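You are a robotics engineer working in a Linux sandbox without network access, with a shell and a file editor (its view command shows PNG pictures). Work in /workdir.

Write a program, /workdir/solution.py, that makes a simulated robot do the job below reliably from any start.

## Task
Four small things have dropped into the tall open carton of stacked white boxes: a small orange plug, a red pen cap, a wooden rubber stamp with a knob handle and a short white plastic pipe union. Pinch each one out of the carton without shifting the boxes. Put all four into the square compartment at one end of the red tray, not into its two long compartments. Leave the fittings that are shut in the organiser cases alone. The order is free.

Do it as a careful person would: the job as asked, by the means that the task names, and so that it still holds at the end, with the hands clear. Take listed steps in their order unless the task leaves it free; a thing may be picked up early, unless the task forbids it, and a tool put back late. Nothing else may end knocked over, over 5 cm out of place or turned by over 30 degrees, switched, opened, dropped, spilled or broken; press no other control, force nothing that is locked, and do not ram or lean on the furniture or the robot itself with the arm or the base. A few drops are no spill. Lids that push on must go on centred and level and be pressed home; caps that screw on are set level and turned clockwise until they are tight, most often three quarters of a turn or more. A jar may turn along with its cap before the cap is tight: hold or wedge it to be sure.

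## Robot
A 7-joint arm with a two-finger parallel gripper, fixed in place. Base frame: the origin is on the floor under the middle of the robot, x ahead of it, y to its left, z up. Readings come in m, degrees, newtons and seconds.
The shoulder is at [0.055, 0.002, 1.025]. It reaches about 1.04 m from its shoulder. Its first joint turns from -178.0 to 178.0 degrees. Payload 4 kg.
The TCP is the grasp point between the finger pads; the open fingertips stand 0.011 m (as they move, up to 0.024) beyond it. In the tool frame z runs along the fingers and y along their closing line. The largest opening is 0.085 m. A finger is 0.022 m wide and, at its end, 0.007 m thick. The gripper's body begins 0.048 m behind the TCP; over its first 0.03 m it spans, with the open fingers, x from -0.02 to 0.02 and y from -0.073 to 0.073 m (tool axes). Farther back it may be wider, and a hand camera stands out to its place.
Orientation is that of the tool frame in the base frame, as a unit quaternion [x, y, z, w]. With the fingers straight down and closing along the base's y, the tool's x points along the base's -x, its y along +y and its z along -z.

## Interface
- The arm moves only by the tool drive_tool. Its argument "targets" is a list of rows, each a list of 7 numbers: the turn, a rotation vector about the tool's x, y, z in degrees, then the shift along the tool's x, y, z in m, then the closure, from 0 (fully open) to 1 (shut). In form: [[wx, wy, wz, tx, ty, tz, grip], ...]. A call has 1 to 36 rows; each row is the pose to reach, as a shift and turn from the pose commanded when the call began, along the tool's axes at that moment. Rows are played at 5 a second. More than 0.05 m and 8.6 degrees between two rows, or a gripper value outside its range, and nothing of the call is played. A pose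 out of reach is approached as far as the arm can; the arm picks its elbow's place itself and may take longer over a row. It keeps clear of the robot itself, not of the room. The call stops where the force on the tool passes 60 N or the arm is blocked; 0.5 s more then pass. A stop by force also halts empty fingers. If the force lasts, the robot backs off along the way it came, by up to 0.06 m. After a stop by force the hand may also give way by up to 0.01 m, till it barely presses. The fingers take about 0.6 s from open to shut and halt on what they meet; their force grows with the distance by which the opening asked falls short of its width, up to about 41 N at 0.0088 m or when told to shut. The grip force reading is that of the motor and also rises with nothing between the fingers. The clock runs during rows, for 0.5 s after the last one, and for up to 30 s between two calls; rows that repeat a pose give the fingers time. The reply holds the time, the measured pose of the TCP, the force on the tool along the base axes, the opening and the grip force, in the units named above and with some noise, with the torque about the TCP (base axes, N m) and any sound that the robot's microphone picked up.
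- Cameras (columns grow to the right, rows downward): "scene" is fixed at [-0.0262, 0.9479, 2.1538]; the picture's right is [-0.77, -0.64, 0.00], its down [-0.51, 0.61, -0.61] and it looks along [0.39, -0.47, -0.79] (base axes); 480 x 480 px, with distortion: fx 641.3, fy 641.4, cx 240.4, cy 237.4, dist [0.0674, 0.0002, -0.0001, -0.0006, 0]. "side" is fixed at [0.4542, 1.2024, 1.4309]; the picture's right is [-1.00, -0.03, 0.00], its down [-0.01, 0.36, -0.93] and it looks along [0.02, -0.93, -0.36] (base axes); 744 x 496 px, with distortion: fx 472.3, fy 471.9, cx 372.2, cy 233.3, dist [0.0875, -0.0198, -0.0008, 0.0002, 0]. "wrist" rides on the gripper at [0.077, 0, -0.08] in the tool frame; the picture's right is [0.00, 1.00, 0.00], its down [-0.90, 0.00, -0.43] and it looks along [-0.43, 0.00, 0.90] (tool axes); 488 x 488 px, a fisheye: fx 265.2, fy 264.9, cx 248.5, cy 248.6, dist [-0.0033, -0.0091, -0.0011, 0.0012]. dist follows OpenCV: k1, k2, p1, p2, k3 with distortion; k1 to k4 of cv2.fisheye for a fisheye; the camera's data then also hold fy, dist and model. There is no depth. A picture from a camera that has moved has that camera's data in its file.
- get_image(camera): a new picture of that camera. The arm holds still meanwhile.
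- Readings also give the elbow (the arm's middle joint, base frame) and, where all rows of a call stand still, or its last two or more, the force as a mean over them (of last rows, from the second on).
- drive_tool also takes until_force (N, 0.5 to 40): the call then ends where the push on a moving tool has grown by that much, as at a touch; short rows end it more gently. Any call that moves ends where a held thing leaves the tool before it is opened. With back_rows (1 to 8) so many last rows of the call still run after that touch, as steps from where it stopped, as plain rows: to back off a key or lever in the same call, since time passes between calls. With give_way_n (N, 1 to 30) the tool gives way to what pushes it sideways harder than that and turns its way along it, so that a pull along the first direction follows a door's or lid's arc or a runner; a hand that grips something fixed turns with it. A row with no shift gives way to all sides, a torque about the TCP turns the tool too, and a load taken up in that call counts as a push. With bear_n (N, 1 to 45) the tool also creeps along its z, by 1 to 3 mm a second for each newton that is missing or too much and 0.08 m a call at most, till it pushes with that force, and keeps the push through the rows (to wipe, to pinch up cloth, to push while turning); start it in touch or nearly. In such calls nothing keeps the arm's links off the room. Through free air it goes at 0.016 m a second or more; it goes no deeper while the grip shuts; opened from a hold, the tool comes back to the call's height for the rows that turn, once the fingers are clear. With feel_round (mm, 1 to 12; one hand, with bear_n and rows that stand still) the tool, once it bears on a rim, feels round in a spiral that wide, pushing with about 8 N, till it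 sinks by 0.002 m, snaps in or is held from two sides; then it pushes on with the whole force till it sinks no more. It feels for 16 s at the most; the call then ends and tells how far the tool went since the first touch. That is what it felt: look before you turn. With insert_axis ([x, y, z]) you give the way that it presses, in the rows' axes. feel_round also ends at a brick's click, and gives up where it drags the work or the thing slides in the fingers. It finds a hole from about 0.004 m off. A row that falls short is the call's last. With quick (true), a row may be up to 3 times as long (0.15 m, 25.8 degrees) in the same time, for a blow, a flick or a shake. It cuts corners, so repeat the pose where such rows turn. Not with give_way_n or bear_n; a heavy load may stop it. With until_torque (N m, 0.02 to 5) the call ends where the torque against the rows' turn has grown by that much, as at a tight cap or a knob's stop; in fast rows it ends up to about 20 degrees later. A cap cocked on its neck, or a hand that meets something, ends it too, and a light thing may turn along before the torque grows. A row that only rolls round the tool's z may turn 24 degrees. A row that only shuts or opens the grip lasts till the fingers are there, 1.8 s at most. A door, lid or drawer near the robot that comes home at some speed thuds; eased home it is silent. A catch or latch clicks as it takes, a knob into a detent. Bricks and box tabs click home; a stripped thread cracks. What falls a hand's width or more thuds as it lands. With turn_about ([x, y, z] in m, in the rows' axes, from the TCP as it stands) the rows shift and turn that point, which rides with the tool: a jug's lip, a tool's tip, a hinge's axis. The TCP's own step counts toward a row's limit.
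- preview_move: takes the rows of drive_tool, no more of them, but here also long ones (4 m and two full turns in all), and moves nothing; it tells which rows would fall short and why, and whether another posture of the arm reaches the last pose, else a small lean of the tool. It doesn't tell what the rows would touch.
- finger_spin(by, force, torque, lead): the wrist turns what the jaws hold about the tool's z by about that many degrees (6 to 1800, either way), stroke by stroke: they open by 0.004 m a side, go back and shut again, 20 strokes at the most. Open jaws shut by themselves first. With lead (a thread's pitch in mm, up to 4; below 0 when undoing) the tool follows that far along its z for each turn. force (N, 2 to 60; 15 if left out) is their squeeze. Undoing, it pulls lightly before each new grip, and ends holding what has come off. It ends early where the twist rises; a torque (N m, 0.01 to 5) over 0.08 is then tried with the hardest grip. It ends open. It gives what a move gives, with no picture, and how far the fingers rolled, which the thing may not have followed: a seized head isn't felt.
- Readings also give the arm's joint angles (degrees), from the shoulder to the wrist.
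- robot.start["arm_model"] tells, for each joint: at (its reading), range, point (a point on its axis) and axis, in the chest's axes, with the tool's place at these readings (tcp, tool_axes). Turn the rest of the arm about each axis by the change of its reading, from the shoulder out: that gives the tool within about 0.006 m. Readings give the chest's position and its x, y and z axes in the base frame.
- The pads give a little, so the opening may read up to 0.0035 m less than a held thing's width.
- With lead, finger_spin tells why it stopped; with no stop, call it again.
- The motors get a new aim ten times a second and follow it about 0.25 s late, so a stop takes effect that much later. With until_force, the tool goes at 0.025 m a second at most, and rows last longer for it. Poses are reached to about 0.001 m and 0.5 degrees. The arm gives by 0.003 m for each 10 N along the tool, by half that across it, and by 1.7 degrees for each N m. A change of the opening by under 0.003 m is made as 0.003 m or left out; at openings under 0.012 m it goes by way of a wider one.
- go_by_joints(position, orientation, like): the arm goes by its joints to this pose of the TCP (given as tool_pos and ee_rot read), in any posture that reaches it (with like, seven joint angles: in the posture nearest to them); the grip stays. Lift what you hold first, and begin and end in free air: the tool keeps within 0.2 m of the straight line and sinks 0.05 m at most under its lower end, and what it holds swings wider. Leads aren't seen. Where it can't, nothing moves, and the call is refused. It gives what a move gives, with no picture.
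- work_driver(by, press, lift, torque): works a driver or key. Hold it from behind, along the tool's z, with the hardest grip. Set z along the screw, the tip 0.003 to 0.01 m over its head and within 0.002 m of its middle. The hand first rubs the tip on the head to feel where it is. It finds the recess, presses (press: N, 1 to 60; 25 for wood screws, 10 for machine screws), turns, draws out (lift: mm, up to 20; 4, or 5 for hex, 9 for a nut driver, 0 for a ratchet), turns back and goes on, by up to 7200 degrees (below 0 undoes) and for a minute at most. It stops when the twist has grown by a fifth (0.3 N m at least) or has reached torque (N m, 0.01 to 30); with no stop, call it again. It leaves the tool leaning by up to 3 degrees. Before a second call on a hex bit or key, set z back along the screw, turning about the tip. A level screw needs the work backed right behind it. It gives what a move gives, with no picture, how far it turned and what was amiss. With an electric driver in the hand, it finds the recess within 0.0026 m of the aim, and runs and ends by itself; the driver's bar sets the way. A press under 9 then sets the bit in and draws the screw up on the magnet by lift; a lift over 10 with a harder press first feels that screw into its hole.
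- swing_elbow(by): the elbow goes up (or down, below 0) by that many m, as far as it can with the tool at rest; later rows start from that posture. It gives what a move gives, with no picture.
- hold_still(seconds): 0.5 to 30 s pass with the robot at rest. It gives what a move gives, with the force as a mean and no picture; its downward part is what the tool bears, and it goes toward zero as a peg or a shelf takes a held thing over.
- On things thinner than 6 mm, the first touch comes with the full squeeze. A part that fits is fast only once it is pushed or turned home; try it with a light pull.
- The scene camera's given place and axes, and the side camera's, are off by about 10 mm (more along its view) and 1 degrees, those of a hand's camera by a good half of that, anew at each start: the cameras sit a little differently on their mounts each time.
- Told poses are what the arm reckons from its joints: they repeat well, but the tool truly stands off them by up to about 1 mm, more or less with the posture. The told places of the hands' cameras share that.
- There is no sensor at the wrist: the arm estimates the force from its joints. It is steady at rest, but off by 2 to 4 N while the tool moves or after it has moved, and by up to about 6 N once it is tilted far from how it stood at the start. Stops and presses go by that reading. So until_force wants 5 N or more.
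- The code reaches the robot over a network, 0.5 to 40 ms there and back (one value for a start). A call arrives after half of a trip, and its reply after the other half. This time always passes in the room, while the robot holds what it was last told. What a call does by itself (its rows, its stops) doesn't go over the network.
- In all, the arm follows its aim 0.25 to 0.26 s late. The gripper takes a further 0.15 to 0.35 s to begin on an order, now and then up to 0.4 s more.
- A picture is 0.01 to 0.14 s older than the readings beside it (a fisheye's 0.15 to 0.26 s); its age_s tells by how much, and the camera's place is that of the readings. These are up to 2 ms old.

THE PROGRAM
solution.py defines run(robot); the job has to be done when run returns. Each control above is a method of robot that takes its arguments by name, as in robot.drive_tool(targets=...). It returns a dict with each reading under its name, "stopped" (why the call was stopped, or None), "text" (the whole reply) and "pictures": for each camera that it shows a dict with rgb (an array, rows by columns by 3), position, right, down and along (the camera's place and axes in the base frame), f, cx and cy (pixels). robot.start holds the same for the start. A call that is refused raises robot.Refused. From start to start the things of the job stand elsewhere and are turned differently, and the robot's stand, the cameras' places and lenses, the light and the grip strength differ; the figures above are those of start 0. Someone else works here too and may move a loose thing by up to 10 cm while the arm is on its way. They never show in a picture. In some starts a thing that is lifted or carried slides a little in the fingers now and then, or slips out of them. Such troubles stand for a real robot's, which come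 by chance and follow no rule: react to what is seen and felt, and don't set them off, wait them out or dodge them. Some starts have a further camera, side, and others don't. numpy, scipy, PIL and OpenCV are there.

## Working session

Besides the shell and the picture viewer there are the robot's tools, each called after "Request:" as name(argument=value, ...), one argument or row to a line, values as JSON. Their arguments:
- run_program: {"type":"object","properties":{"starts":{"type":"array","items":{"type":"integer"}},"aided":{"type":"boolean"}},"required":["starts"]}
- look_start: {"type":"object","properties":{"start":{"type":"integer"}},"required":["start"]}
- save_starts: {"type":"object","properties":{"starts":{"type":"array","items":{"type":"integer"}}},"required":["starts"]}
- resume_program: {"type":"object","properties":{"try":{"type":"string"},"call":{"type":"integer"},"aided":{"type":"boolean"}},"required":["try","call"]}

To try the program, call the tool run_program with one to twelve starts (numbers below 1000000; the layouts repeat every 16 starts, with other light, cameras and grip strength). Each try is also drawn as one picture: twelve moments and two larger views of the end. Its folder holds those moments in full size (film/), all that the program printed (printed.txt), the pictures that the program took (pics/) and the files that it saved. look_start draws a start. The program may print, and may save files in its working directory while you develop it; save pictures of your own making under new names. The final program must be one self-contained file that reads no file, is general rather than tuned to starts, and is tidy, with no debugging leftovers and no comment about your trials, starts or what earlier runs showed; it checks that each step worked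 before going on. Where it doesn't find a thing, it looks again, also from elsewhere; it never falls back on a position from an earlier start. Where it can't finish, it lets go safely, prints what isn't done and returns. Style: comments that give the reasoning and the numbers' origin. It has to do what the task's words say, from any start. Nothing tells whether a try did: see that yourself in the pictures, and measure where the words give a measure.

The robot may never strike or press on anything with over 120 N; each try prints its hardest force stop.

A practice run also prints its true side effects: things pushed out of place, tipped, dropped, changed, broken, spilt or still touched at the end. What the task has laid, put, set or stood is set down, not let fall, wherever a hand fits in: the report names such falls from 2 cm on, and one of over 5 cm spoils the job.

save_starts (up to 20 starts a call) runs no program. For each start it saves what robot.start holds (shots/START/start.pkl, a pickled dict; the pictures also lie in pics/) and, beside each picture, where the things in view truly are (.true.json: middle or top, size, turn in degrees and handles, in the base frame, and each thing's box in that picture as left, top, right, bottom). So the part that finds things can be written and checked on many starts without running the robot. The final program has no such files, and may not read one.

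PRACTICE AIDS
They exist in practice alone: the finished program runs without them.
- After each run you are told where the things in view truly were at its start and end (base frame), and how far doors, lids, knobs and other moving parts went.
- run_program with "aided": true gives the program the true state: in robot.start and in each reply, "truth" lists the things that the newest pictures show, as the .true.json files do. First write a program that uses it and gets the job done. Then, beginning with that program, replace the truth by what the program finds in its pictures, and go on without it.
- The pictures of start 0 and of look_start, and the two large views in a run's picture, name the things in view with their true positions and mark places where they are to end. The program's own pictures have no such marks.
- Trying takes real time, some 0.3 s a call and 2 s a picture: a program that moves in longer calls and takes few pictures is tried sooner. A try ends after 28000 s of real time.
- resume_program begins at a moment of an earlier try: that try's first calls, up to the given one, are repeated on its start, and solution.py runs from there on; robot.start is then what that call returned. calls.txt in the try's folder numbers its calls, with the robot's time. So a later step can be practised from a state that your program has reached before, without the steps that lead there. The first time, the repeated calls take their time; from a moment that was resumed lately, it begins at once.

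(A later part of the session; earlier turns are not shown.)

```bash
cd /workdir; sed -n 85,200p src/4_plan.py
```

```text
            top = max(known, key=known.get)
            yield top, known.pop(top)
        value = exact(index)
        if value > -np.inf:
            known[index] = value
    yield from sorted(known.items(), key=lambda item: -item[1])


class Planner:
    def __init__(self, arm, world):
        self.arm, self.world = arm, world
        self.searches = 0       # so that a search that is made again tries other aims

    def leg(self, start, goal, step=0.012):
        """Poses along a straight line, leaning outward where the reach asks for it; None if that doesn't do."""
        (lean0, twist0), (lean1, twist1) = self.arm.lean_and_twist(start), self.arm.lean_and_twist(goal)
        swing = np.linalg.norm(lean1 - lean0) + abs(twist1 - twist0)
        share = np.linspace(0, 1, int(max(np.linalg.norm(goal.p - start.p) / step, swing / (3 * DEG))) + 2)[1:, None]
        poses = self.arm.within_reach(start.p + share * (goal.p - start.p), lean0 + share * (lean1 - lean0),
                                      twist0 + share[:, 0] * (twist1 - twist0))
        if poses is None:
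            return None
        axes = np.concatenate([start.R[None], poses.R])
        jumps = Rotation.from_matrix(np.swapaxes(axes[:-1], 1, 2) @ axes[1:]).magnitude()
        return poses if jumps.max() < 7 * DEG else None

    def room_along(self, poses, points, solids, far):
        """Clearance of the hand, what it holds, and the forearm (a 50 mm tube, with 15 mm for the elbow's drift)."""
        _, elbow, wrist = self.arm.posture(poses)
        forearm = wrist[:, None] + np.linspace(0.1, 1, 10)[:, None] * (elbow - wrist)[:, None]
        return min(clearance(solids, poses, points, far).min(), distance_to(solids, forearm, far + 0.065).min() - 0.065)

    def route(self, start, goal, points, solids):
        """Legs from start to goal: straight if that is clear, else up, across and down, stepping aside if need be."""
        ends = self.room_along(stacked([start, goal]), points, solids, 0.025)
        top = max(start.p[2], goal.p[2])
        asides = [np.zeros(3)] + [np.append(r * bearing(a), rise) for r, rise, a in
                                  grid([0.02, 0.04, 0.08], [0, 0.04, 0.08], np.arange(12) * 30 * DEG)]
        checked = {}

        def clear_leg(a, b, need):
            key = (a.p.tobytes(), a.R.tobytes(), b.p.tobytes(), b.R.tobytes())
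            if key not in checked:
                poses = self.leg(a, b)
                checked[key] = poses, -1 if poses is None else self.room_along(poses, points, solids, 0.025)
            return checked[key][0] if checked[key][1] >= need else None

        def way_up(end, z, need, downward):
            for x, y, knee in end.p + asides:
                corners = self.arm.within_reach(np.array([[x, y, knee], [x, y, z]]), *self.arm.lean_and_twist(end))
                if corners is None or knee > z:
                    continue
                pairs = [(b, a) if downward else (a, b) for a, b in ((end, corners[0]), (corners[0], corners[1]))
                         if np.linalg.norm(a.p - b.p) > 0.002]
                if all(clear_leg(a, b, need) for a, b in pairs):
                    return [clear_leg(a, b, need) for a, b in (pairs[::-1] if downward else pairs)], corners[1]
            return None, None

        for wish in (0.02, 0.012, 0.006):
            need = np.clip(ends - 0.001, 0.001, wish)
            straight = clear_leg(start, goal, need)
            if straight is not None:
                return [straight]
            for z in np.arange(top, max(top, self.world.carton.p[2] + 0.2) + 0.01, 0.025):
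                rise, first = way_up(start, z, need, False)
                fall, last = way_up(goal, z, need, True)
                across = None if rise is None or fall is None else clear_leg(first, last, need)
                if across is not None:
                    return rise + [across] + fall
        raise NoWay("no clear way for the hand")

    def vantages(self, target, count, height, spread, points):
        """Poses at one height that show a target from sides as different as can be, in a short order."""
        arm, world = self.arm, self.world
        x, y, roll = grid(*[np.linspace(-spread, spread, 11)] * 2, np.array([-35, 0, 35]) * DEG).T
        p = np.c_[target[0] + x, target[1] + y, np.full(len(x), height)]
        twist, toward = arm.azimuth(p) + roll, -np.c_[x, y]
        # The camera looks back at the fingers by 25 degrees, and the target belongs a little over the picture's middle.
        lean = 0.7 * unit(toward) * np.arctan2(np.hypot(x, y), height + 0.1 - target[2])[:, None]
        tools, good = arm.leaned(p, lean + 18 * DEG * bearing(twist), twist)
        eyes = tools.out([CAMERA_ON_TOOL])[:, 0]
        sight = np.einsum("nji,nj->ni", tools.R, unit(target - eyes))
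        backward, sideways = np.arctan2(-sight[:, 0], sight[:, 2]), np.arcsin(sight[:, 1])
        good &= (backward > -8 * DEG) & (backward < 36 * DEG) & (np.abs(sideways) < 30 * DEG)
        good &= np.hypot(x, y) <= spread
        # With the wrist right over the shoulder, the first joint would have to whirl round.
        good &= np.linalg.norm((arm.posture(tools)[2] - arm.shoulder)[:, :2], axis=1) > 0.1
        good &= ~hidden([solid.shrunk(0.002) for solid in world.fixtures() if solid.distance(target) > 0], target, eyes)
        # Of the room little is known, so the hand stays over the ground between the robot, the carton and the tray.
        corners = grid([-1, 1], [-1, 1], [0])
        ground = ConvexHull(np.vstack([world.carton.out(corners * [*CARTON_HALF, 0])[:, :2],
                                       world.tray.out(corners * [*np.add(TRAY_HALF, 0.1), 0])[:, :2],
                                       arm.shoulder[:2] + 0.3 * bearing(np.arange(12) * 30 * DEG)])).equations
        good &= (tools.out(points[::20])[..., :2] @ ground[:, :2].T + ground[:, 2]).max((1, 2)) < 0
        good[good] = clearance(world.obstacles(), tools[good], points, 0.03) > 0.025
        if not good.any():
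            return []
        tools, traits = tools[good], np.c_[unit(eyes - target), 0.15 * roll][good]
        chosen = [np.linalg.norm(traits[:, :2], axis=1).argmin()]
        while len(chosen) < min(count, len(tools)):
            chosen.append(cKDTree(traits[chosen]).query(traits)[0].argmax())
        order = [arm.tool]
        while chosen:
            order.append(tools[chosen.pop(np.linalg.norm(tools.p[chosen] - order[-1].p, axis=1).argmin())])
        return order[1:]

    def way_out(self, tool, step):
        """The straight way from a pose at a thing; None if the arm can't follow it."""
        return self.leg(tool, Frame(tool.p + step, tool.R), step=0.008)

    def lift(self, tool, points, away):
        """The way out for the hand and its load, slanted a little if that draws them off what stands beside them."""
        solids, ways = self.world.obstacles(), []
        for slant in [np.zeros(2)] + [r * bearing(a) for r in (0.1, 0.25) for a in np.arange(8) * np.pi / 4]:
            way = self.way_out(tool, away + away[2] * np.append(slant, 0))
            if way is not None:
```

```bash
cd /workdir; cat src/7_job.py
```

```text
# ------------------------------------------------------------------------------------------------------ the job

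# The first views, taken before anything is known: bearing off the tray's, radius, height over the shoulder, lean, roll.
# They stay close to the robot and a hand's width over anything that the arm could reach into from above.
SWEEP = ((0, 0.36, 0.355, 42, 0), (20, 0.35, 0.38, 52, 0), (40, 0.35, 0.355, 44, 30), (12, 0.42, 0.36, 42, 45),
         (-12, 0.42, 0.36, 42, -45), (-40, 0.35, 0.355, 44, -30), (-20, 0.35, 0.38, 52, 0))
SQUEEZE = 0.009         # asking for this much less than a thing's width gives the full grip
ROUNDS = 6              # tries for each thing


class Slipped(Trouble):
    """The thing has left the fingers."""


class Missing(Trouble):
    """A search of the whole bench didn't turn up the thing. That counts as three tries."""


class Bumped(Exception):
    """The arm has met something where the models have free air, so they can't be trusted any further."""


class Job:
    def __init__(self, robot):
        self.robot, self.arm, self.world = robot, Arm(robot), World()
        self.planner = Planner(self.arm, self.world)
        self.mount = level_frame([0, 0, 0])
        self.load = None        # what the fingers hold
        self.grasp = None       # how and where they took it
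        self.last_seen = {}     # Kind: where to begin looking for it once it is missing

    # ---------------------------------------------------------------------------------------------- moving

    @property
    def body(self):
        hand = hand_points(round(self.arm.opening, 3))
        return hand if self.load is None else np.vstack([hand, self.load.body])

    def obstacles(self, but=None):
        """What may hide a thing: the world's obstacles, the floors (less their error) and what is in the fingers."""
        held = [solid.within(self.arm.tool @ self.load.held) for solid in self.load.kind.solids] if self.load else []
        return self.world.obstacles(but) + [floor.shrunk(0.004) for floor in self.world.floors()] + held

    def check_load(self):
        """Empty fingers shut on to the opening asked, 9 mm under the thing's width."""
        if self.load and self.arm.opening < self.load.width - 0.6 * SQUEEZE:
            load, self.load = self.load, None
            self.last_seen[load.kind] = load.kind.middle(self.arm.tool @ load.held)
            raise Slipped(f"the {load.kind.name} slipped")

    def travel(self, poses, **how):
        """Follow poses; False if something stopped the arm."""
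        if poses is None:
            raise NoWay("out of the arm's reach")
        return self.arrived(self.arm.travel(poses, **how))

    def arrived(self, whole_way):
        if self.load and "left the tool" in self.arm.halt:
            self.arm.rest(1.0)
        self.check_load()
        return whole_way

    def back_off(self, step):
        self.travel(self.planner.way_out(self.arm.tool, step))

    def crossed(self, whole_way):
        """Check a move through free air, where nothing should touch the arm."""
        if "force" in self.arm.halt:
            raise Bumped(f"the arm was {self.arm.halt}")
        return self.arrived(whole_way)

    def swing(self, goal, solids):
        """Go by the joints if that way is clear, and so near the straight line that the arm will keep to it."""
        start, way = self.arm.tool, self.arm.way_by_joints(goal)
        aside = np.linalg.norm(way.p - np.linspace(start.p, goal.p, len(way)), axis=1).max()
        if (aside < 0.15 and way.p[:, 2].min() > min(start.p[2], goal.p[2]) - 0.04
                and self.planner.room_along(way, self.body, solids, 0.03) > 0.024):
            with suppress(self.robot.Refused):
                return self.crossed(self.arm.go_by_joints(goal))
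        return False

    def go(self, goal):
        """Go to a pose in free air by a clear route."""
        arm, solids = self.arm, self.world.obstacles() + self.world.floors()
        for _ in range(4):
            if clearance(solids, stacked([arm.tool]), self.body, 0.01)[0] > 0.001:
                break
            self.travel(self.planner.lift(arm.tool, self.body, 0.02 * UP))
        for _ in range(3):
            if arm.may_drift(goal) and self.swing(goal, solids):
                return
            legs = self.planner.route(arm.tool, goal, self.body, solids)
            if all(self.crossed(arm.travel(leg, settle=3 * (leg is legs[-1]))) for leg in legs):
                arm.raise_elbow()
                self.check_load()
                return
            # A row has fallen short, as the elbow has drifted. That is set right here, or else a little higher up.
            higher = arm.within_reach(arm.tool.p + np.outer([0, 0.04, 0.08], UP), *arm.lean_and_twist(arm.tool))
            if not any(self.swing(pose, solids) for pose in higher or ()):
                arm.raise_elbow()
        raise NoWay("the arm falls short of its pose")

    def go_off(self, tool, step):
        """Go to a step away from a pose."""
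        way = self.planner.way_out(tool, step)
        if way is None:
            raise NoWay("out of the arm's reach")
        self.go(way[-1])

    # --------------------------------------------------------------------------------------------- looking

    def look(self):
        picture = self.robot.get_image(camera="wrist")["pictures"]["wrist"]
        return View(picture, self.arm.tool, self.arm.opening, self.mount)

    def tour(self, target, count, height, spread):
        """Pictures of a target from several sides; from higher up if there is no room at that height."""
        views, body = [], self.body if self.load else hand_points(FULL_OPENING)
        for higher in (0, 0.07, 0.14):
            for tool in self.planner.vantages(target, count - len(views), height + higher, spread, body):
                with suppress(NoWay):
                    self.go(tool)
                    self.open_hand()
                    views.append(self.look())
            if len(views) >= count:
                break
        return views

    def recalibrate(self, views):
        self.mount, points = calibrate(views)
        for view in views:
            view.remount(self.mount)
        return points

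    def tray_bearing(self):
        """From the scene camera, for a bench about as high as the shoulder. It only has to be good to 15 degrees."""
        picture = self.robot.get_image(camera="scene")["pictures"]["scene"]
        (column, row), area = largest_red_patch(picture["rgb"])
        ray = np.array([column - picture["cx"], row - picture["cy"], picture["f"]]) @ [
            picture["right"], picture["down"], picture["along"]]
        if area < 500 or ray[2] >= 0:
            return 0.0
        drop = self.arm.shoulder[2] - 0.1 - picture["position"][2]
        return self.arm.azimuth(picture["position"] + ray * drop / ray[2])

    def survey(self):
        """Find what stands on the bench, turning further to each side if the first views don't show it."""
        ahead = self.tray_bearing()
        for aside in (0, -30, 30, -70, 70):
            try:
                return self.inspect(self.sweep(ahead + aside * DEG))
            except (Trouble, self.robot.Refused) as trouble:
                print(f"{trouble}; looking from elsewhere")
        raise Trouble("the tray and the carton weren't both found")

    def sweep(self, ahead):
        """Find the tray and the carton roughly, from high up."""
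        arm, world, level, views = self.arm, self.world, self.arm.shoulder[2], []
        # Straight up first, then in toward the robot and leaning, as the arm can't hold the hand high and upright.
        self.crossed(arm.glide(replace(arm.tool, p=np.maximum(arm.tool.p, [-1, -1, level + 0.215])), settle=0))
        twist = np.clip(arm.state["joint angles"][6], -90, 90) * DEG
        self.crossed(arm.glide(arm.polar(arm.azimuth(arm.tool.p), 0.34, level + 0.325, 35 * DEG, twist), settle=0))
        for off, radius, z, lean, roll in SWEEP:
            with suppress(self.robot.Refused):
                self.crossed(arm.go_by_joints(arm.polar(ahead + off * DEG, radius, level + z, lean * DEG, roll * DEG)))
                views.append(self.look())
        self.recalibrate(views)
        world.tray = find_tray(views, level + np.arange(-0.25, 0.1, 0.005))
        # Other cartons may stand about, but not with their middles in the arm's reach.
        world.carton = find_carton(views, world.tray, arm.shoulder, 0.9)
        return views

    def inspect(self, sweep):
        """Measure the carton, what is in it and the tray from close by, before the hand goes anywhere low."""
        world = self.world
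        # Till they are measured, the flaps count as well out and the boxes as 9 cm higher than the rim.
        world.flaps, world.fill, world.things = [45 * DEG] * 4, world.carton.p[2], {}
        world.boxes = [block([*np.negative(CARTON_HALF), 0], [*CARTON_HALF, 0.09]).within(world.carton)]
        height = world.carton.p[2] + 0.16
        carton_views = self.tour(world.carton.p, 12, height, 0.28)
        if len(carton_views) < 6:
            raise Trouble("the hand can't get over the carton")
        tray_views = self.tour(world.square, 5, height - 0.05, 0.22)
        views = sweep + carton_views + tray_views
        points = self.recalibrate(views)
        world.tray = find_tray(sweep + tray_views, world.tray.p[2] + np.arange(-0.04, 0.04, 0.004))
        carton = find_carton(carton_views, world.tray, world.carton.p, 0.1)
        world.carton = refine(CARTON_OUTLINE, carton, carton_views, [], UPRIGHT, (1.4, 1))
        world.flaps = find_flaps(views, world.carton)
        edges = carton_edges(carton_views + sweep, world.carton)
        world.fill, world.boxes = world.carton.p[2] + find_fill(edges), []
        # The things' own edges mustn't count as boxes, so they are found first; the rest may stand on the boxes.
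        self.find(KINDS, carton_views, world.carton.p, 0.26)
        world.boxes = find_boxes(edges, carton_views + sweep, world)
        self.find([kind for kind in KINDS if kind not in world.things], carton_views, world.carton.p, 0.26)
        if not world.things:
            raise Trouble("none of the things is in this carton")
        world.clutter = find_clutter(points, world, self.arm.shoulder)

    def find(self, kinds, views, middle, reach):
        for kind in kinds if views else ():
            frame, fit = find_thing(kind, self.world.spots(middle, reach), views, self.obstacles(but=kind))
            if fit > SURE:
                self.world.things[kind] = frame

    def review(self, views, middle, target=None):
        """Check the things near a middle that the views should show; the target is measured anew in any case."""
        world = self.world
        for kind, before in list(world.things.items()):
            solids, place = self.obstacles(but=kind), kind.middle(before)
            if not views or np.linalg.norm((place - middle)[:2]) > 0.2 or not well_in_view(kind, before, views, solids):
                continue
            frame, fit = settle(kind, before, views, solids)
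            if fit < SURE:
                # Either it shows badly, or it has been moved, which is by 10 cm at most.
                other, other_fit = find_thing(kind, world.spots(place, 0.12), views, solids)
                if other_fit > max(SURE, fit + 0.12):
                    frame = other
                elif fit < 0.2:
                    self.lose(kind)
                    continue
            # One view is good to 3 mm, which is no better than what is known of a thing that hasn't moved.
            if kind is target or len(views) > 2 or kind.shift(before, frame) > 0.005:
                world.things[kind] = frame

    def lose(self, kind):
        self.last_seen[kind] = kind.middle(self.world.things.pop(kind))

    def look_round(self, middle, reach):
        """Look at a place from four sides, check what is known there, and find what is missing."""
        world = self.world
        in_carton = (np.abs(world.carton.into(middle)[:2]) < CARTON_HALF).all()
        rim, height = (world.carton.p[2], 0.14) if in_carton else (world.tray.p[2], 0.18)
        views = self.tour(np.append(middle[:2], rim - 0.02), 4, rim + height, 0.16)
        self.review(views, middle)
        self.find([kind for kind in KINDS if kind not in world.things and not (self.load and self.load.kind is kind)],
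                  views, middle, reach)

    def hunt(self, kind):
        """Look for a missing thing: where it was last, then in the tray, in the carton and on the bench round them."""
        world = self.world
        places = [(world.tray.out([[x, 0, 0]])[0], 0.2) for x in (0.1, -0.1)]
        places += [(world.carton.out([[0, y, 0]])[0], 0.2) for y in (-0.1, 0.1)]
        places += [(world.tray.out([[x, y, 0]])[0], 0.25) for x in (0.15, -0.15) for y in (0.2, -0.2)]
        if kind in self.last_seen:
            places.append((self.last_seen[kind], 0.2))
            places.sort(key=lambda place: np.linalg.norm((place[0] - self.last_seen[kind])[:2]) + (place[1] > 0.2))
        for middle, reach in places:
            self.look_round(middle, reach)
            if kind in world.things:
                return
        raise Missing(f"the {kind.name} wasn't found")

    def review_tray(self, view):
        """The tray is loose too. What stands in it moves with it."""
        world, solids = self.world, self.obstacles()
        solids = [solid for solid in solids if solid.frame.p[2] + solid.half[2] > world.tray.p[2] + 0.002]
        tray, fit = best_fit(TRAY_OUTLINE, [world.tray], [view], solids, ON_FLOOR)
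        if fit < TRAY_SURE:
            views = [view] + self.tour(world.tray.p, 3, world.tray.p[2] + 0.25, 0.16)
            tray = find_tray(views, world.tray.p[2:])
        corners = np.c_[grid(*zip(SQUARE_LOW, SQUARE_HIGH)), np.zeros(4)]
        if np.linalg.norm(tray.out(corners) - world.tray.out(corners), axis=1).max() > 0.005:
            for kind, frame in world.things.items():
                if (np.abs(world.tray.into(kind.middle(frame))[:2]) < TRAY_HALF).all():
                    world.things[kind] = tray @ world.tray.inverse @ frame
            world.tray = tray

    # ------------------------------------------------------------------------------------------- handling

    def close_in(self, kind, later):
        """Bring the open fingers round a thing, looking over it and again down there, for it may be moved meanwhile."""
        arm, planner, things = self.arm, self.planner, self.world.things

        def all_stays(within):
            before = dict(things)
            self.review([self.look()], before[kind].p, kind)
            return all(other in things and other.shift(was, things[other]) < within for other, was in before.items())

        for _ in range(4):
            if kind not in things:
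                raise Trouble(f"the {kind.name} has gone from its place")
            grasp, reserved = planner.pick(kind, [other for other in later if other in things])
            offset = grasp.tool.p - kind.middle(things[kind])
            if arm.opening > grasp.opening:
                arm.set_fingers(grasp.opening)
            self.go_off(grasp.tool, grasp.away)
            if abs(arm.opening - grasp.opening) > 0.002:
                arm.set_fingers(grasp.opening)
            if not all_stays(0.004):
                continue
            goal = Frame(kind.middle(things[kind]) + offset, grasp.tool.R)
            # A touch in the last 3 mm is the fingertips' on the floor.
            self.travel(planner.leg(arm.tool, goal, 0.008), until_force=8)
            if np.linalg.norm(arm.tool.p - goal.p) > 0.003:
                self.back_off(grasp.tool.p + grasp.away - arm.tool.p)
                self.lose(kind)
                raise Trouble(f"the hand was stopped on its way down to the {kind.name}")
            if all_stays(0.005):
                return grasp, reserved
            self.back_off(grasp.away)
        raise Trouble(f"the {kind.name} doesn't stay put")

    def pinch(self, kind, grasp):
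        """Shut the fingers, tell from their opening how they hold the thing, and lift it out."""
        arm, load = self.arm, grasp.load
        as_seen = arm.tool.inverse @ self.world.things[kind]
        self.lose(kind)
        arm.set_fingers(load.width - SQUEEZE)
        # The pads give by up to 3.5 mm, and the cap's clip adds 3 mm.
        if not load.width - 0.5 * SQUEEZE < arm.opening < grasp.span + 0.005:
            arm.set_fingers(grasp.opening)
            self.back_off(grasp.away)
            raise Trouble(f"the fingers didn't shut on the {kind.name}")
        if arm.opening > load.width + 0.005:
            load = replace(load, held=as_seen)
        self.load, self.grasp = load, replace(grasp, tool=arm.tool)
        if not self.travel(self.planner.lift(arm.tool, self.body, grasp.away), settle=0):
            raise Trouble(f"the {kind.name} caught on something")

    def lower(self, place, away=UP):
        """Lower the load till it touches, at last by 1 mm a row; False if something stops it well short of that."""
        arm, near = self.arm, Frame(place.p + 0.012 * unit(away), place.R)
        self.travel(self.planner.leg(arm.tool, near, 0.008), until_force=10, settle=0)
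        if arm.tool.p[2] > near.p[2] + 0.003:
            return False
        # The force reading wanders by nearly as much as a touch adds, so an early stop has to come twice to count.
        for _ in range(2):
            self.arrived(arm.glide(Frame(place.p - 0.01 * UP, place.R), step=0.001, until_force=5, settle=0))
            if arm.tool.p[2] < place.p[2] + 0.004:
                break
        return True

    def release(self, away):
        load, opening = self.load, max(self.load.release, self.arm.opening + 0.008)
        self.load, self.world.things[load.kind] = None, resting(load.kind, self.arm.tool @ load.held)
        self.arm.set_fingers(opening)
        self.back_off(away)

    def deliver(self, reserved):
        """Carry the load over the compartment, see that all is still as it was, and set it down."""
        world, kind, over_rim = self.world, self.load.kind, (TRAY_HEIGHT + 0.02) * UP
        place = self.planner.set_down(self.load, reserved).tool
        for _ in range(3):
            self.go_off(place, over_rim + 0.03 * UP)
            view, known = self.look(), len(world.things)
            self.review_tray(view)
            self.review([view], world.square)
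            if len(world.things) < known:
                self.look_round(world.square, 0.2)
            place = self.planner.set_down(self.load, reserved).tool
            self.go_off(place, over_rim)
            if self.lower(place):
                self.release(over_rim)
                self.review([self.look()], world.square)
                return
            self.back_off(place.p + over_rim - self.arm.tool.p)
            self.look_round(world.square, 0.2)
        raise Trouble(f"the {kind.name} doesn't go down into the compartment")

    def put_back(self):
        """The place that a load came from is known to bear it and to have room for the hand."""
        self.go_off(self.grasp.tool, self.grasp.away)
        self.lower(self.grasp.tool, self.grasp.away)
        self.release(self.grasp.away)

    def transfer(self, kind, later, again):
        if again and kind in self.world.things:
            self.look_round(kind.middle(self.world.things[kind]), 0.2)
        if kind not in self.world.things:
            self.hunt(kind)
        if not self.world.in_square(kind):
            grasp, reserved = self.close_in(kind, later)
            self.pinch(kind, grasp)
            self.deliver(reserved)

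    def recover(self):
        """After a trouble: an empty hand, clear of the tray, and time for what has fallen to come to rest."""
        with suppress(Slipped):
            if self.load:
                self.put_back()
        self.arm.rest(1.5)
        inside = (np.abs(self.world.tray.into(self.arm.tool.p)[:2]) < TRAY_HALF).all()
        if inside and self.arm.tool.p[2] < self.world.tray.p[2] + 0.03:
            self.back_off((self.world.tray.p[2] + 0.05 - self.arm.tool.p[2]) * UP)

    def let_go(self):
        """On giving up: a load goes back where it came from, or failing that gently onto what is under it."""
        with suppress(Trouble, Bumped, self.robot.Refused):
            if self.load:
                self.put_back()
        with suppress(Trouble, self.robot.Refused):
            if self.load:
                height = self.arm.tool.p[2] - self.world.bench
                if not self.travel(self.planner.way_out(self.arm.tool, -height * UP), until_force=6):
                    self.release(0.1 * UP)

    def open_hand(self):
        """Open fingers hide least of a picture."""
        near = clearance(self.world.obstacles(), stacked([self.arm.tool]), hand_points(FULL_OPENING), 0.02)[0] < 0.01
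        if self.load is None and self.arm.opening < FULL_OPENING - 0.005 and not near:
            self.arm.set_fingers(FULL_OPENING)

    def undone(self):
        return [kind for kind in KINDS if not self.world.in_square(kind)]

    def work(self):
        """Each thing gets its turns. The job is done only when a last look says so."""
        self.survey()
        things, tries, checked = self.world.things, dict.fromkeys(KINDS, 0), False
        while True:
            waiting = [kind for kind in self.undone() if tries[kind] < ROUNDS]
            if not waiting and checked:
                return
            checked = not waiting
            try:
                if waiting:
                    # A missing thing comes first, as it may lie in the way of the others; a stubborn one comes last.
                    kind = min(waiting, key=lambda kind: (tries[kind] // 3, kind in things))
                    tries[kind] += 1
                    self.transfer(kind, [other for other in waiting if other is not kind], tries[kind] > 1)
                else:
                    self.review(self.tour(self.world.square, 3, self.world.tray.p[2] + 0.16, 0.1), self.world.square)
            except (Trouble, self.robot.Refused) as trouble:
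                print(f"{trouble}; looking again")
                self.recover()
                if isinstance(trouble, Missing):
                    tries[kind] += 2


def run(robot):
    job = Job(robot)
    try:
        job.work()
    except (Trouble, Bumped, robot.Refused) as trouble:
        print(f"Giving up: {trouble}")
        job.let_go()
    left = job.undone()
    print("Not in the square compartment: " + ", ".join(kind.name for kind in left) if left
          else "All four things are in the square compartment.")
```

```bash
cd /workdir; cat src/6_find.py
```

```text
# -------------------------------------------------------------------------------------------- finding the models

def largest_red_patch(rgb):
    """Its middle pixel and its area."""
    hsv = to_hsv(rgb)
    _, _, stats, middles = cv2.connectedComponentsWithStats((coloured(hsv, RED) & (hsv[..., 2] > 25)).astype(np.uint8))
    areas = np.append(0, stats[1:, cv2.CC_STAT_AREA])
    return middles[areas.argmax()], areas.max()


class LevelEdges:
    """Votes of several views for level edges in the room. Only at an edge's true height do they fall together.

    A vote is a complex number with twice the edge's bearing as its angle, so that chance crossings cancel.
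    """

    def __init__(self, views, blur, colour=None):
        self.views, self.fields, self.sightings = views, [], []
        for view in views:
            places, normals, strengths = view.edges
            keep = view.free
            if colour:
                keep = keep * cv2.dilate(coloured(view.hsv, colour).astype(np.uint8), np.ones((5, 5)))
            kept = keep[view.cells(places)] > 0
            places, normals, strengths, rays = places[kept], normals[kept], strengths[kept], view.rays(places[kept])
            plane = np.cross(rays, view.rays(places + normals[:, ::-1] * [1, -1]))
            bearings = np.arctan2(plane[:, 0], -plane[:, 1])
            # The field has twice the picture's size, is scaled so that a clean edge peaks at 1, and is kept in bytes.
            field = np.zeros((*np.multiply(keep.shape, 2), 2), np.float32)
            np.add.at(field, tuple((2 * places + 1).astype(int).T[::-1]), strengths[:, None] * bearing(2 * bearings))
            field = cv2.GaussianBlur(field, (0, 0), 2 * blur) * np.float32(10 * blur)
            field /= np.maximum(np.linalg.norm(field, axis=2, keepdims=True), 1)
            free = cv2.resize(127 * view.free, None, fx=2, fy=2)
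            self.fields.append(np.dstack([(128.5 + 127 * field).astype(np.uint8), free]))
            self.sightings.append((rays, bearings))

    def points(self, frame, half, heights, step):
        """Give each edge pixel over a rectangle the one height at which the views agree best on a piece through it.

        Returns rows of x, y, z and bearing in the level frame, the mean vote, and the view's number.
        """
        rows = []
        for number, (view, (rays, bearings)) in enumerate(zip(self.views, self.sightings)):
            rays = rays @ frame.R
            slopes = rays[:, :2] / np.minimum(rays[:, 2:], -0.05)
            eye, numbers = frame.into(view.frame.p), np.full(len(rays), number)
            rows.append(np.c_[eye[:2] - eye[2] * slopes, slopes, bearings - heading_of(frame), numbers])
        rows = np.vstack(rows).astype(np.float32)
        rows = rows[np.any([(np.abs(rows[:, :2] + z * rows[:, 2:4]) < half).all(1) for z in heights[::8]], 0)]
        along, turned = bearing(rows[:, 4]), np.exp(-2j * rows[:, 4])
        shape, best, best_z = tuple(int(2 * h / step) for h in half[::-1]), np.zeros(len(rows)), np.zeros(len(rows))
        for z in heights:
            votes = np.pad(self.at(frame @ level_frame([-half[0], -half[1], z]), shape, step), 1)
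            cells = (rows[:, :2] + np.float32(z) * rows[:, 2:4] + np.float32(half)) / np.float32(step) + 1.5
            piece = cells + np.float32([-6, -3, 0, 3, 6])[:, None, None] * along
            piece = np.clip(piece, 0, shape[::-1]).astype(np.int32)
            vote = (votes[piece[..., 1], piece[..., 0]].mean(0) * turned).real
            best_z[vote > best], best = z, np.maximum(best, vote)
        return np.c_[rows[:, :2] + best_z[:, None] * rows[:, 2:4], best_z, rows[:, 4], best, rows[:, 5]]

    def at(self, origin, shape, step):
        """The mean vote on a grid (rows along y, columns along x) that begins at a level frame's origin."""
        # Every fourth point is projected; in between, the projection is as good as straight.
        rows, columns = (np.arange(0, n + 3, 4) * step for n in shape)
        coarse = origin.out(grid(rows, columns, [0])[:, [1, 0, 2]]).reshape(len(rows), len(columns), 3)
        total, nothing = np.zeros((*shape, 3), np.int16), (128, 128, 0)
        for view, field in zip(self.views, self.fields):
            pixels = cv2.warpAffine(2 * view.project(coarse) + 0.5, np.eye(2, 3) * 4, shape[::-1])
            total += cv2.remap(field, pixels, None, cv2.INTER_LINEAR, borderValue=nothing)
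        total = (total - len(self.views) * np.float32(nothing)) / np.float32(127)
        # One view more than there are keeps a place that few views show from looking sure.
        votes = (total[..., 0] + 1j * total[..., 1]) / (np.maximum(total[..., 2], min(3, len(self.views))) + 1)
        return votes * np.complex64(complex(*origin.R[0, :2]) ** 2)


def find_rectangles(edges, half, middles, reach):
    """Level rectangles of a known size within reach of any of the middles, best first; steps of 4 mm and 2 degrees."""
    step, rim = 0.004, rim_outline(half, 0.002)
    size = fft.next_fast_len(int(2 * (reach + np.hypot(*half)) / step))
    corners = [level_frame(middle - np.array([size, size, 0]) * step / 2) for middle in middles]
    votes = fft.fft2([edges.at(corner, (size, size), step) for corner in corners])
    best, best_yaw = np.zeros((2, *votes.shape), np.float32)
    for yaw in np.arange(0, np.pi, 2 * DEG):
        (x, y, _), tangents = np.round(rim.points @ yawed(yaw).T / step).astype(int).T, rim.tangents @ yawed(yaw).T
        stencil = np.zeros((size, size), np.complex64)
        np.add.at(stencil, (y, x), (tangents[:, 0] + 1j * tangents[:, 1]) ** 2 / len(x))
        scores = fft.ifft2(fft.fft2(stencil).conj() * votes).real
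        best_yaw[scores > best], best = yaw, np.maximum(best, scores)
    best *= np.hypot(*np.indices((size, size)) - size / 2) * step < reach
    peaks = np.argwhere((best == ndimage.maximum_filter(best, (1, 7, 7))) & (best > 0.7 * best.max()))
    return [corners[n] @ level_frame([column * step, row * step, 0], best_yaw[n, row, column])
            for n, row, column in sorted(peaks, key=lambda peak: -best[tuple(peak)])]


def level_edge(start, end, step):
    """An edge that shows from anywhere above it."""
    return straight_edge(start, end, [UP, -UP], step)


def rim_outline(half, step):
    corners = np.array([[1, 1, 0], [-1, 1, 0], [-1, -1, 0], [1, -1, 0]]) * [*half, 0]
    return joined([level_edge(a, b, step) for a, b in zip(corners, np.roll(corners, 1, 0))])


# Each divider's top shows as two edges, 6 mm apart.
DIVIDER_OUTLINE = joined(
    [level_edge([DIVIDER_X + s, -TRAY_HALF[1], DIVIDER_TOP], [DIVIDER_X + s, DIVIDER_END, DIVIDER_TOP], 0.004)
     for s in (-0.0035, 0.0027)]
    + [level_edge([-TRAY_HALF[0], y, DIVIDER_TOP], [DIVIDER_X, y, DIVIDER_TOP], 0.008) for y in (-0.0045, 0.002)])
TRAY_RIM, CARTON_RIM = (0.183, 0.073), (0.1355, 0.215)
# The share of an outline that has to lie on edges. Other straight edges can stand in for one side of a rectangle at
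# most. Less is asked of the carton, whose rim is a soft fold with cardboard on both sides of it.
TRAY_SURE, CARTON_SURE = 0.3, 0.2
TRAY_OUTLINE, CARTON_OUTLINE = rim_outline(TRAY_RIM, 0.004) + DIVIDER_OUTLINE, rim_outline(CARTON_RIM, 0.004)


def best_fit(outline, frames, views, solids, freedom):
    """Refine each of the frames; returns the one that then agrees best, and how well."""
    frames = [refine(outline, frame, views, solids, freedom) for frame in frames]
    return max(((frame, agreement(outline, frame, views, solids)[0]) for frame in frames),
               key=lambda item: item[1], default=(None, 0))


def find_tray(views, heights):
    """The rim is sought along the line of sight to the largest red patch; the dividers tell its ends apart."""
    view, (pixel, _) = max(((view, largest_red_patch(view.rgb)) for view in views), key=lambda item: item[1][1])
    ray = np.minimum(view.rays(pixel), [1, 1, -0.3])
    middles = view.frame.p + np.outer((heights - view.frame.p[2]) / ray[2], ray)
    rims = find_rectangles(LevelEdges(views, 1.6, RED), TRAY_RIM, middles, 0.15)[:3]
    tray, fit = best_fit(TRAY_OUTLINE, [rim @ level_frame([0, 0, 0], yaw) for rim in rims for yaw in (0, np.pi)],
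                         views, [], UPRIGHT if len(heights) > 1 else ON_FLOOR)
    if fit < TRAY_SURE:
        raise Trouble("the tray isn't in view")
    return tray


def find_carton(views, tray, middle, reach):
    """It stands on the same bench as the tray, which gives the height of its rim."""
    middle = np.append(middle[:2], tray.p[2] + CARTON_HEIGHT - TRAY_HEIGHT)
    rims = find_rectangles(LevelEdges(views, 1.8, CARDBOARD), CARTON_RIM, [middle], reach)[:6]
    carton, fit = best_fit(CARTON_OUTLINE, rims, views, [], ON_FLOOR)
    if fit < CARTON_SURE:
        raise Trouble("the carton isn't in view")
    return carton


def linked(features):
    """Lists of the rows that hang together by steps shorter than 1."""
    pairs = cKDTree(features).query_pairs(1, output_type="ndarray")
    links = coo_matrix((np.ones(len(pairs)), pairs.T), shape=(len(features),) * 2)
    count, labels = connected_components(links, directed=False)
    return np.split(np.argsort(labels), np.cumsum(np.bincount(labels, minlength=count))[:-1])


def sure_points(rows, step):
    """The edge points with a fair vote and with like ones close round them."""
    rows = rows[rows[:, 4] > 0.3]
    features = np.c_[rows[:, :3] / (2 * step), bearing(2 * rows[:, 3]) / 0.4]
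    return rows[cKDTree(features).query_ball_point(features, 1, return_length=True) >= 7]


def block_under(rows, floor, inset=0.0):
    """The block that reaches from a floor up to some edge points, squared to their bearings."""
    frame = level_frame([0, 0, 0], np.angle(np.exp(4j * rows[:, 3]).sum()) / 4)
    low, high = np.percentile(frame.into(rows[:, :3]), [1, 99], axis=0)
    return block([*low[:2], floor], [*high[:2], np.median(rows[:, 2])]).within(frame).shrunk(inset)


def blocks_under(rows, everything, eyes, floor, step):
    """Blocks under the straight runs of edge points; runs that meet squarely at one height are one box's top."""
    runs = []
    for group in linked(np.c_[rows[:, :2] / (4 * step), rows[:, 2] / (2 * step), bearing(2 * rows[:, 3]) / 0.4]):
        run = rows[group]
        if len(run) < 20 or (np.bincount(run[:, 5].astype(int)) >= 4).sum() < 3:
            continue
        spread, axes = np.linalg.eigh(np.cov(run[:, :2].T))
        run[:, 3] = np.arctan2(axes[1, 1], axes[0, 1])
        if np.ptp(run[:, :2] @ axes[:, 1]) < 14 * step or spread[0] > (1.5 * step) ** 2:
            continue
        # Now and then unrelated edges fall together in mid-air; other edges are then seen right through the block.
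        curtain, through = block_under(run, floor, 3 * step), 0
        for number, eye in enumerate(eyes):
            points = everything[everything[:, 5] == number, :3]
            through += curtain.hides(eye, points - 8 * step * unit(points - eye)).sum()
        if through < 0.5 * len(run):
            runs.append(run)
    rows = np.vstack([run[::3] for run in runs] + [np.zeros((0, 6))])
    tops = linked(np.c_[rows[:, :2] / (15 * step), rows[:, 2] / (3 * step), bearing(4 * rows[:, 3]) / 0.25])
    return [block_under(rows[group], floor) for group in tops if len(group)]


def carton_edges(views, carton):
    """Level edges from 9 cm under the rim to 10 cm over it, in the carton's frame."""
    return sure_points(LevelEdges(views, 0.7).points(carton, np.add(CARTON_HALF, 0.004), np.arange(-0.09, 0.1, 0.0015),
                                                     0.001), 0.001)


def find_fill(rows):
    """The packed boxes' seams, and the line where they meet the walls, make the lowest level that is rich in edges."""
    levels = np.arange(-0.09, 0, 0.0005)
    counts = (np.abs(rows[:, 2] - levels[:, None]) < 0.002).sum(1)
    if counts.max() < 100:
        raise Trouble("the boxes in the carton aren't to be seen")
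    first = levels[np.argmax(counts > 0.5 * counts.max())]
    return rows[np.abs(rows[:, 2] - first - 0.001) < 0.004, 2].mean()


def find_boxes(rows, views, world):
    carton, things = world.carton, world.thing_solids()
    floor = world.fill - carton.p[2]
    tops = ((rows[:, 2] > floor + 0.012) & (distance_to(things, carton.out(rows[:, :3]), 0.01) > 0.005)
            & ((np.abs(rows[:, :2]) < np.subtract(CARTON_HALF, 0.012)).all(1)))
    blocks = blocks_under(rows[tops], rows, [carton.into(view.frame.p) for view in views], floor, 0.001)
    return [solid.within(carton) for solid in blocks]


def find_flaps(views, carton):
    """Each flap is taken to stand out as far as the pictures allow: till its end would cover what isn't cardboard."""
    body = block([*np.negative(CARTON_HALF), -CARTON_HEIGHT], [*CARTON_HALF, 0]).shrunk(0.003).within(carton)
    angles, found = np.arange(0, 91, 2) * DEG, []
    for hinge, half in map(flap_hinge, range(4)):
        flaps = carton @ hinge @ Frame(np.zeros(3), turn(np.outer(angles, [0, -1, 0])))
        end = grid([0], np.linspace(-0.8, 0.8, 9) * half, [-0.9 * FLAP_LENGTH, -0.95 * FLAP_LENGTH])
        ends = flaps.out(end).reshape(-1, 3)
        seen = np.array([view.sees(ends, [body]) for view in views])
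        other = seen & ~np.array([view.shows(ends, CARDBOARD) for view in views])
        share = other.sum(0).reshape(len(angles), -1).sum(1) / (seen.sum(0).reshape(len(angles), -1).sum(1) + 10)
        found.append(angles[np.argmax(np.append(np.minimum(share[1:], share[:-1]) > 0.06, True))])
    return found


def propose(kind, rest, spots, views, solids):
    """Score a resting pose on each of the spots of a floor, in all its turns; returns the best few."""
    outline, middles = thing_outline(kind), spots + rest.out([[0, 0, kind.height / 2]])
    seen = np.array([view.sees(middles, solids) for view in views])
    alike = seen & [view.shows(middles, COLOURS[kind]) for view in views]
    likely = np.flatnonzero(alike.any(0) & (alike.sum(0) >= 0.6 * seen.sum(0)))
    standing = abs(rest.R[2, 2]) > 0.98
    span = (180 if kind.base else 1) if standing else (180 if kind is UNION else 360)
    turns = Frame(np.zeros(3), yawed(np.arange(0, span, 12) * DEG)) @ rest
    scores = np.zeros((len(spots), len(turns.R)))
    # Within a tile of 4 cm the same pieces of the outline show. The five views that show most of it are enough.
    tiles = np.unique(spots[likely] // 0.04, axis=0, return_inverse=True)[1]
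    for tile in np.unique(tiles):
        members = likely[tiles == tile]
        centre, chosen = spots[members].mean(0), np.argsort(-seen[:, members].sum(1), kind="stable")[:5]
        for number in chosen[seen[np.ix_(chosen, members)].any(1)]:
            view = views[number]
            scale = max(1.2, 0.002 * view.focal[0] / np.linalg.norm(view.frame.p - centre))
            for index in range(len(turns.R)):
                points, tangents = outline.seen_from(view.frame.p - centre, turns[index])
                points, tangents = points[::len(points) // 40 + 1], tangents[::len(points) // 40 + 1]
                _, fit, chance = view.match(view.project(spots[members, None] + points),
                                            view.across(centre + points, tangents), scale)
                scores[members, index] += (fit - chance).mean(1) * seen[number, members]
        scores[members] /= seen[np.ix_(chosen, members)].sum(0)[:, None] + 1
    best, found = scores.max(1), []
    while len(found) < 4 and best.max(initial=0) > 0.03:
        spot = best.argmax()
        found.append((best[spot], level_frame(spots[spot]) @ turns[scores[spot].argmax()]))
        best[np.linalg.norm(spots - spots[spot], axis=1) < 0.01] = 0
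    return found


# The share of a thing's outline that has to lie on edges, beyond chance. It can't be set much higher, as creases and
# edges between like colours (the white union before white boxes) make up half of an outline and hardly show.
SURE = 0.3


def judge(kind, frame, views, solids):
    """How well a thing's edges and colour fit at a place. Its core has to show, and mustn't lie inside anything."""
    core = frame.out((kind.points[::5] - [0, 0, kind.height / 2]) * 0.6 + [0, 0, kind.height / 2])
    if distance_to(solids, core, 0.001).min() < -0.002:
        return 0.0
    seen = np.array([view.sees(core, solids) for view in views])
    alike = seen & [view.shows(core, COLOURS[kind]) for view in views]
    return (agreement(thing_outline(kind), frame, views, solids)[0] * min(1, seen.mean(1).max() / 0.3)
            * min(1, (alike.sum() + 1) / (0.6 * seen.sum() + 1)))


def well_in_view(kind, frame, views, solids):
    """Whether half of a thing's outline would show in one of the views."""
    outline = thing_outline(kind)
    return any(len(showing(outline, frame, view, solids)[0]) > 0.5 * len(outline.seen_from(view.frame.p, frame)[0])
               for view in views)


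def settle(kind, frame, views, solids):
    """Refine a thing's place. Only a tour of the carton tells its height better than its floor does, as a rule."""
    outline, freedom = thing_outline(kind), ON_FLOOR if len(views) < 6 else UPRIGHT

    def better(old, start, freedom, scales, by):
        new = refine(outline, start, views, solids, freedom, scales)
        return max(old, (new, judge(kind, new, views, solids)), key=lambda item: item[1] + by * (item is old))

    best = better((frame, -1), frame, freedom, (5, 3, 2, 1.4, 1), 0)
    if 0.18 < best[1] < 0.45:
        # A thin wall has two edges, and the fit may have taken the one for the other.
        for aside in 0.0025 * bearing(np.arange(4) * np.pi / 2):
            best = better(best, Frame(best[0].p + [*aside, 0], best[0].R), freedom, (1.4, 1), 0.01)
    # What fits poorly may rest on something else, or lean on it.
    for freedom, by in ((UPRIGHT, 0.04), (FREE, 0.06)):
        if 0.12 < best[1] < 0.4 and len(views) >= 3:
            best = better(best, best[0], freedom, (5, 4, 3, 2, 1.4, 1), by)
    return best


def find_thing(kind, spots, views, solids):
    """A thing's best place on one of the spots, and its fit. It is sought lying only if it doesn't clearly stand."""
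    best = None, 0
    for rest in kind.rests:
        for _, frame in propose(kind, rest, spots, views, solids):
            if best[1] < 0.45:
                best = max(best, settle(kind, frame, views, solids), key=lambda item: item[1])
        if best[1] > 0.42:
            break
    return best


def find_clutter(points, world, shoulder):
    """A post under each measured point near the tray and the carton that is higher than the tray and not of them."""
    gap = distance_to(world.floors()[1:] + world.fixtures(), points, 0.2)
    points = points[(points[:, 2] > world.tray.p[2]) & (gap > 0.03) & (gap < 0.18)
                    & (np.abs(world.tray.into(points)[:, :2]) > np.add(TRAY_HALF, 0.02)).any(1)
                    & (np.abs(world.carton.into(points)[:, :2]) > np.add(CARTON_HALF, 0.02)).any(1)
                    & (np.linalg.norm(points[:, :2] - shoulder[:2], axis=1) > 0.2)]
    points = points[np.argsort(-points[:, 2])]
    return [block([x - 0.015, y - 0.015, world.bench], [x + 0.015, y + 0.015, z], round=True)
            for x, y, z in points[np.unique(points[:, :2] // 0.03, axis=0, return_index=True)[1]]]
```

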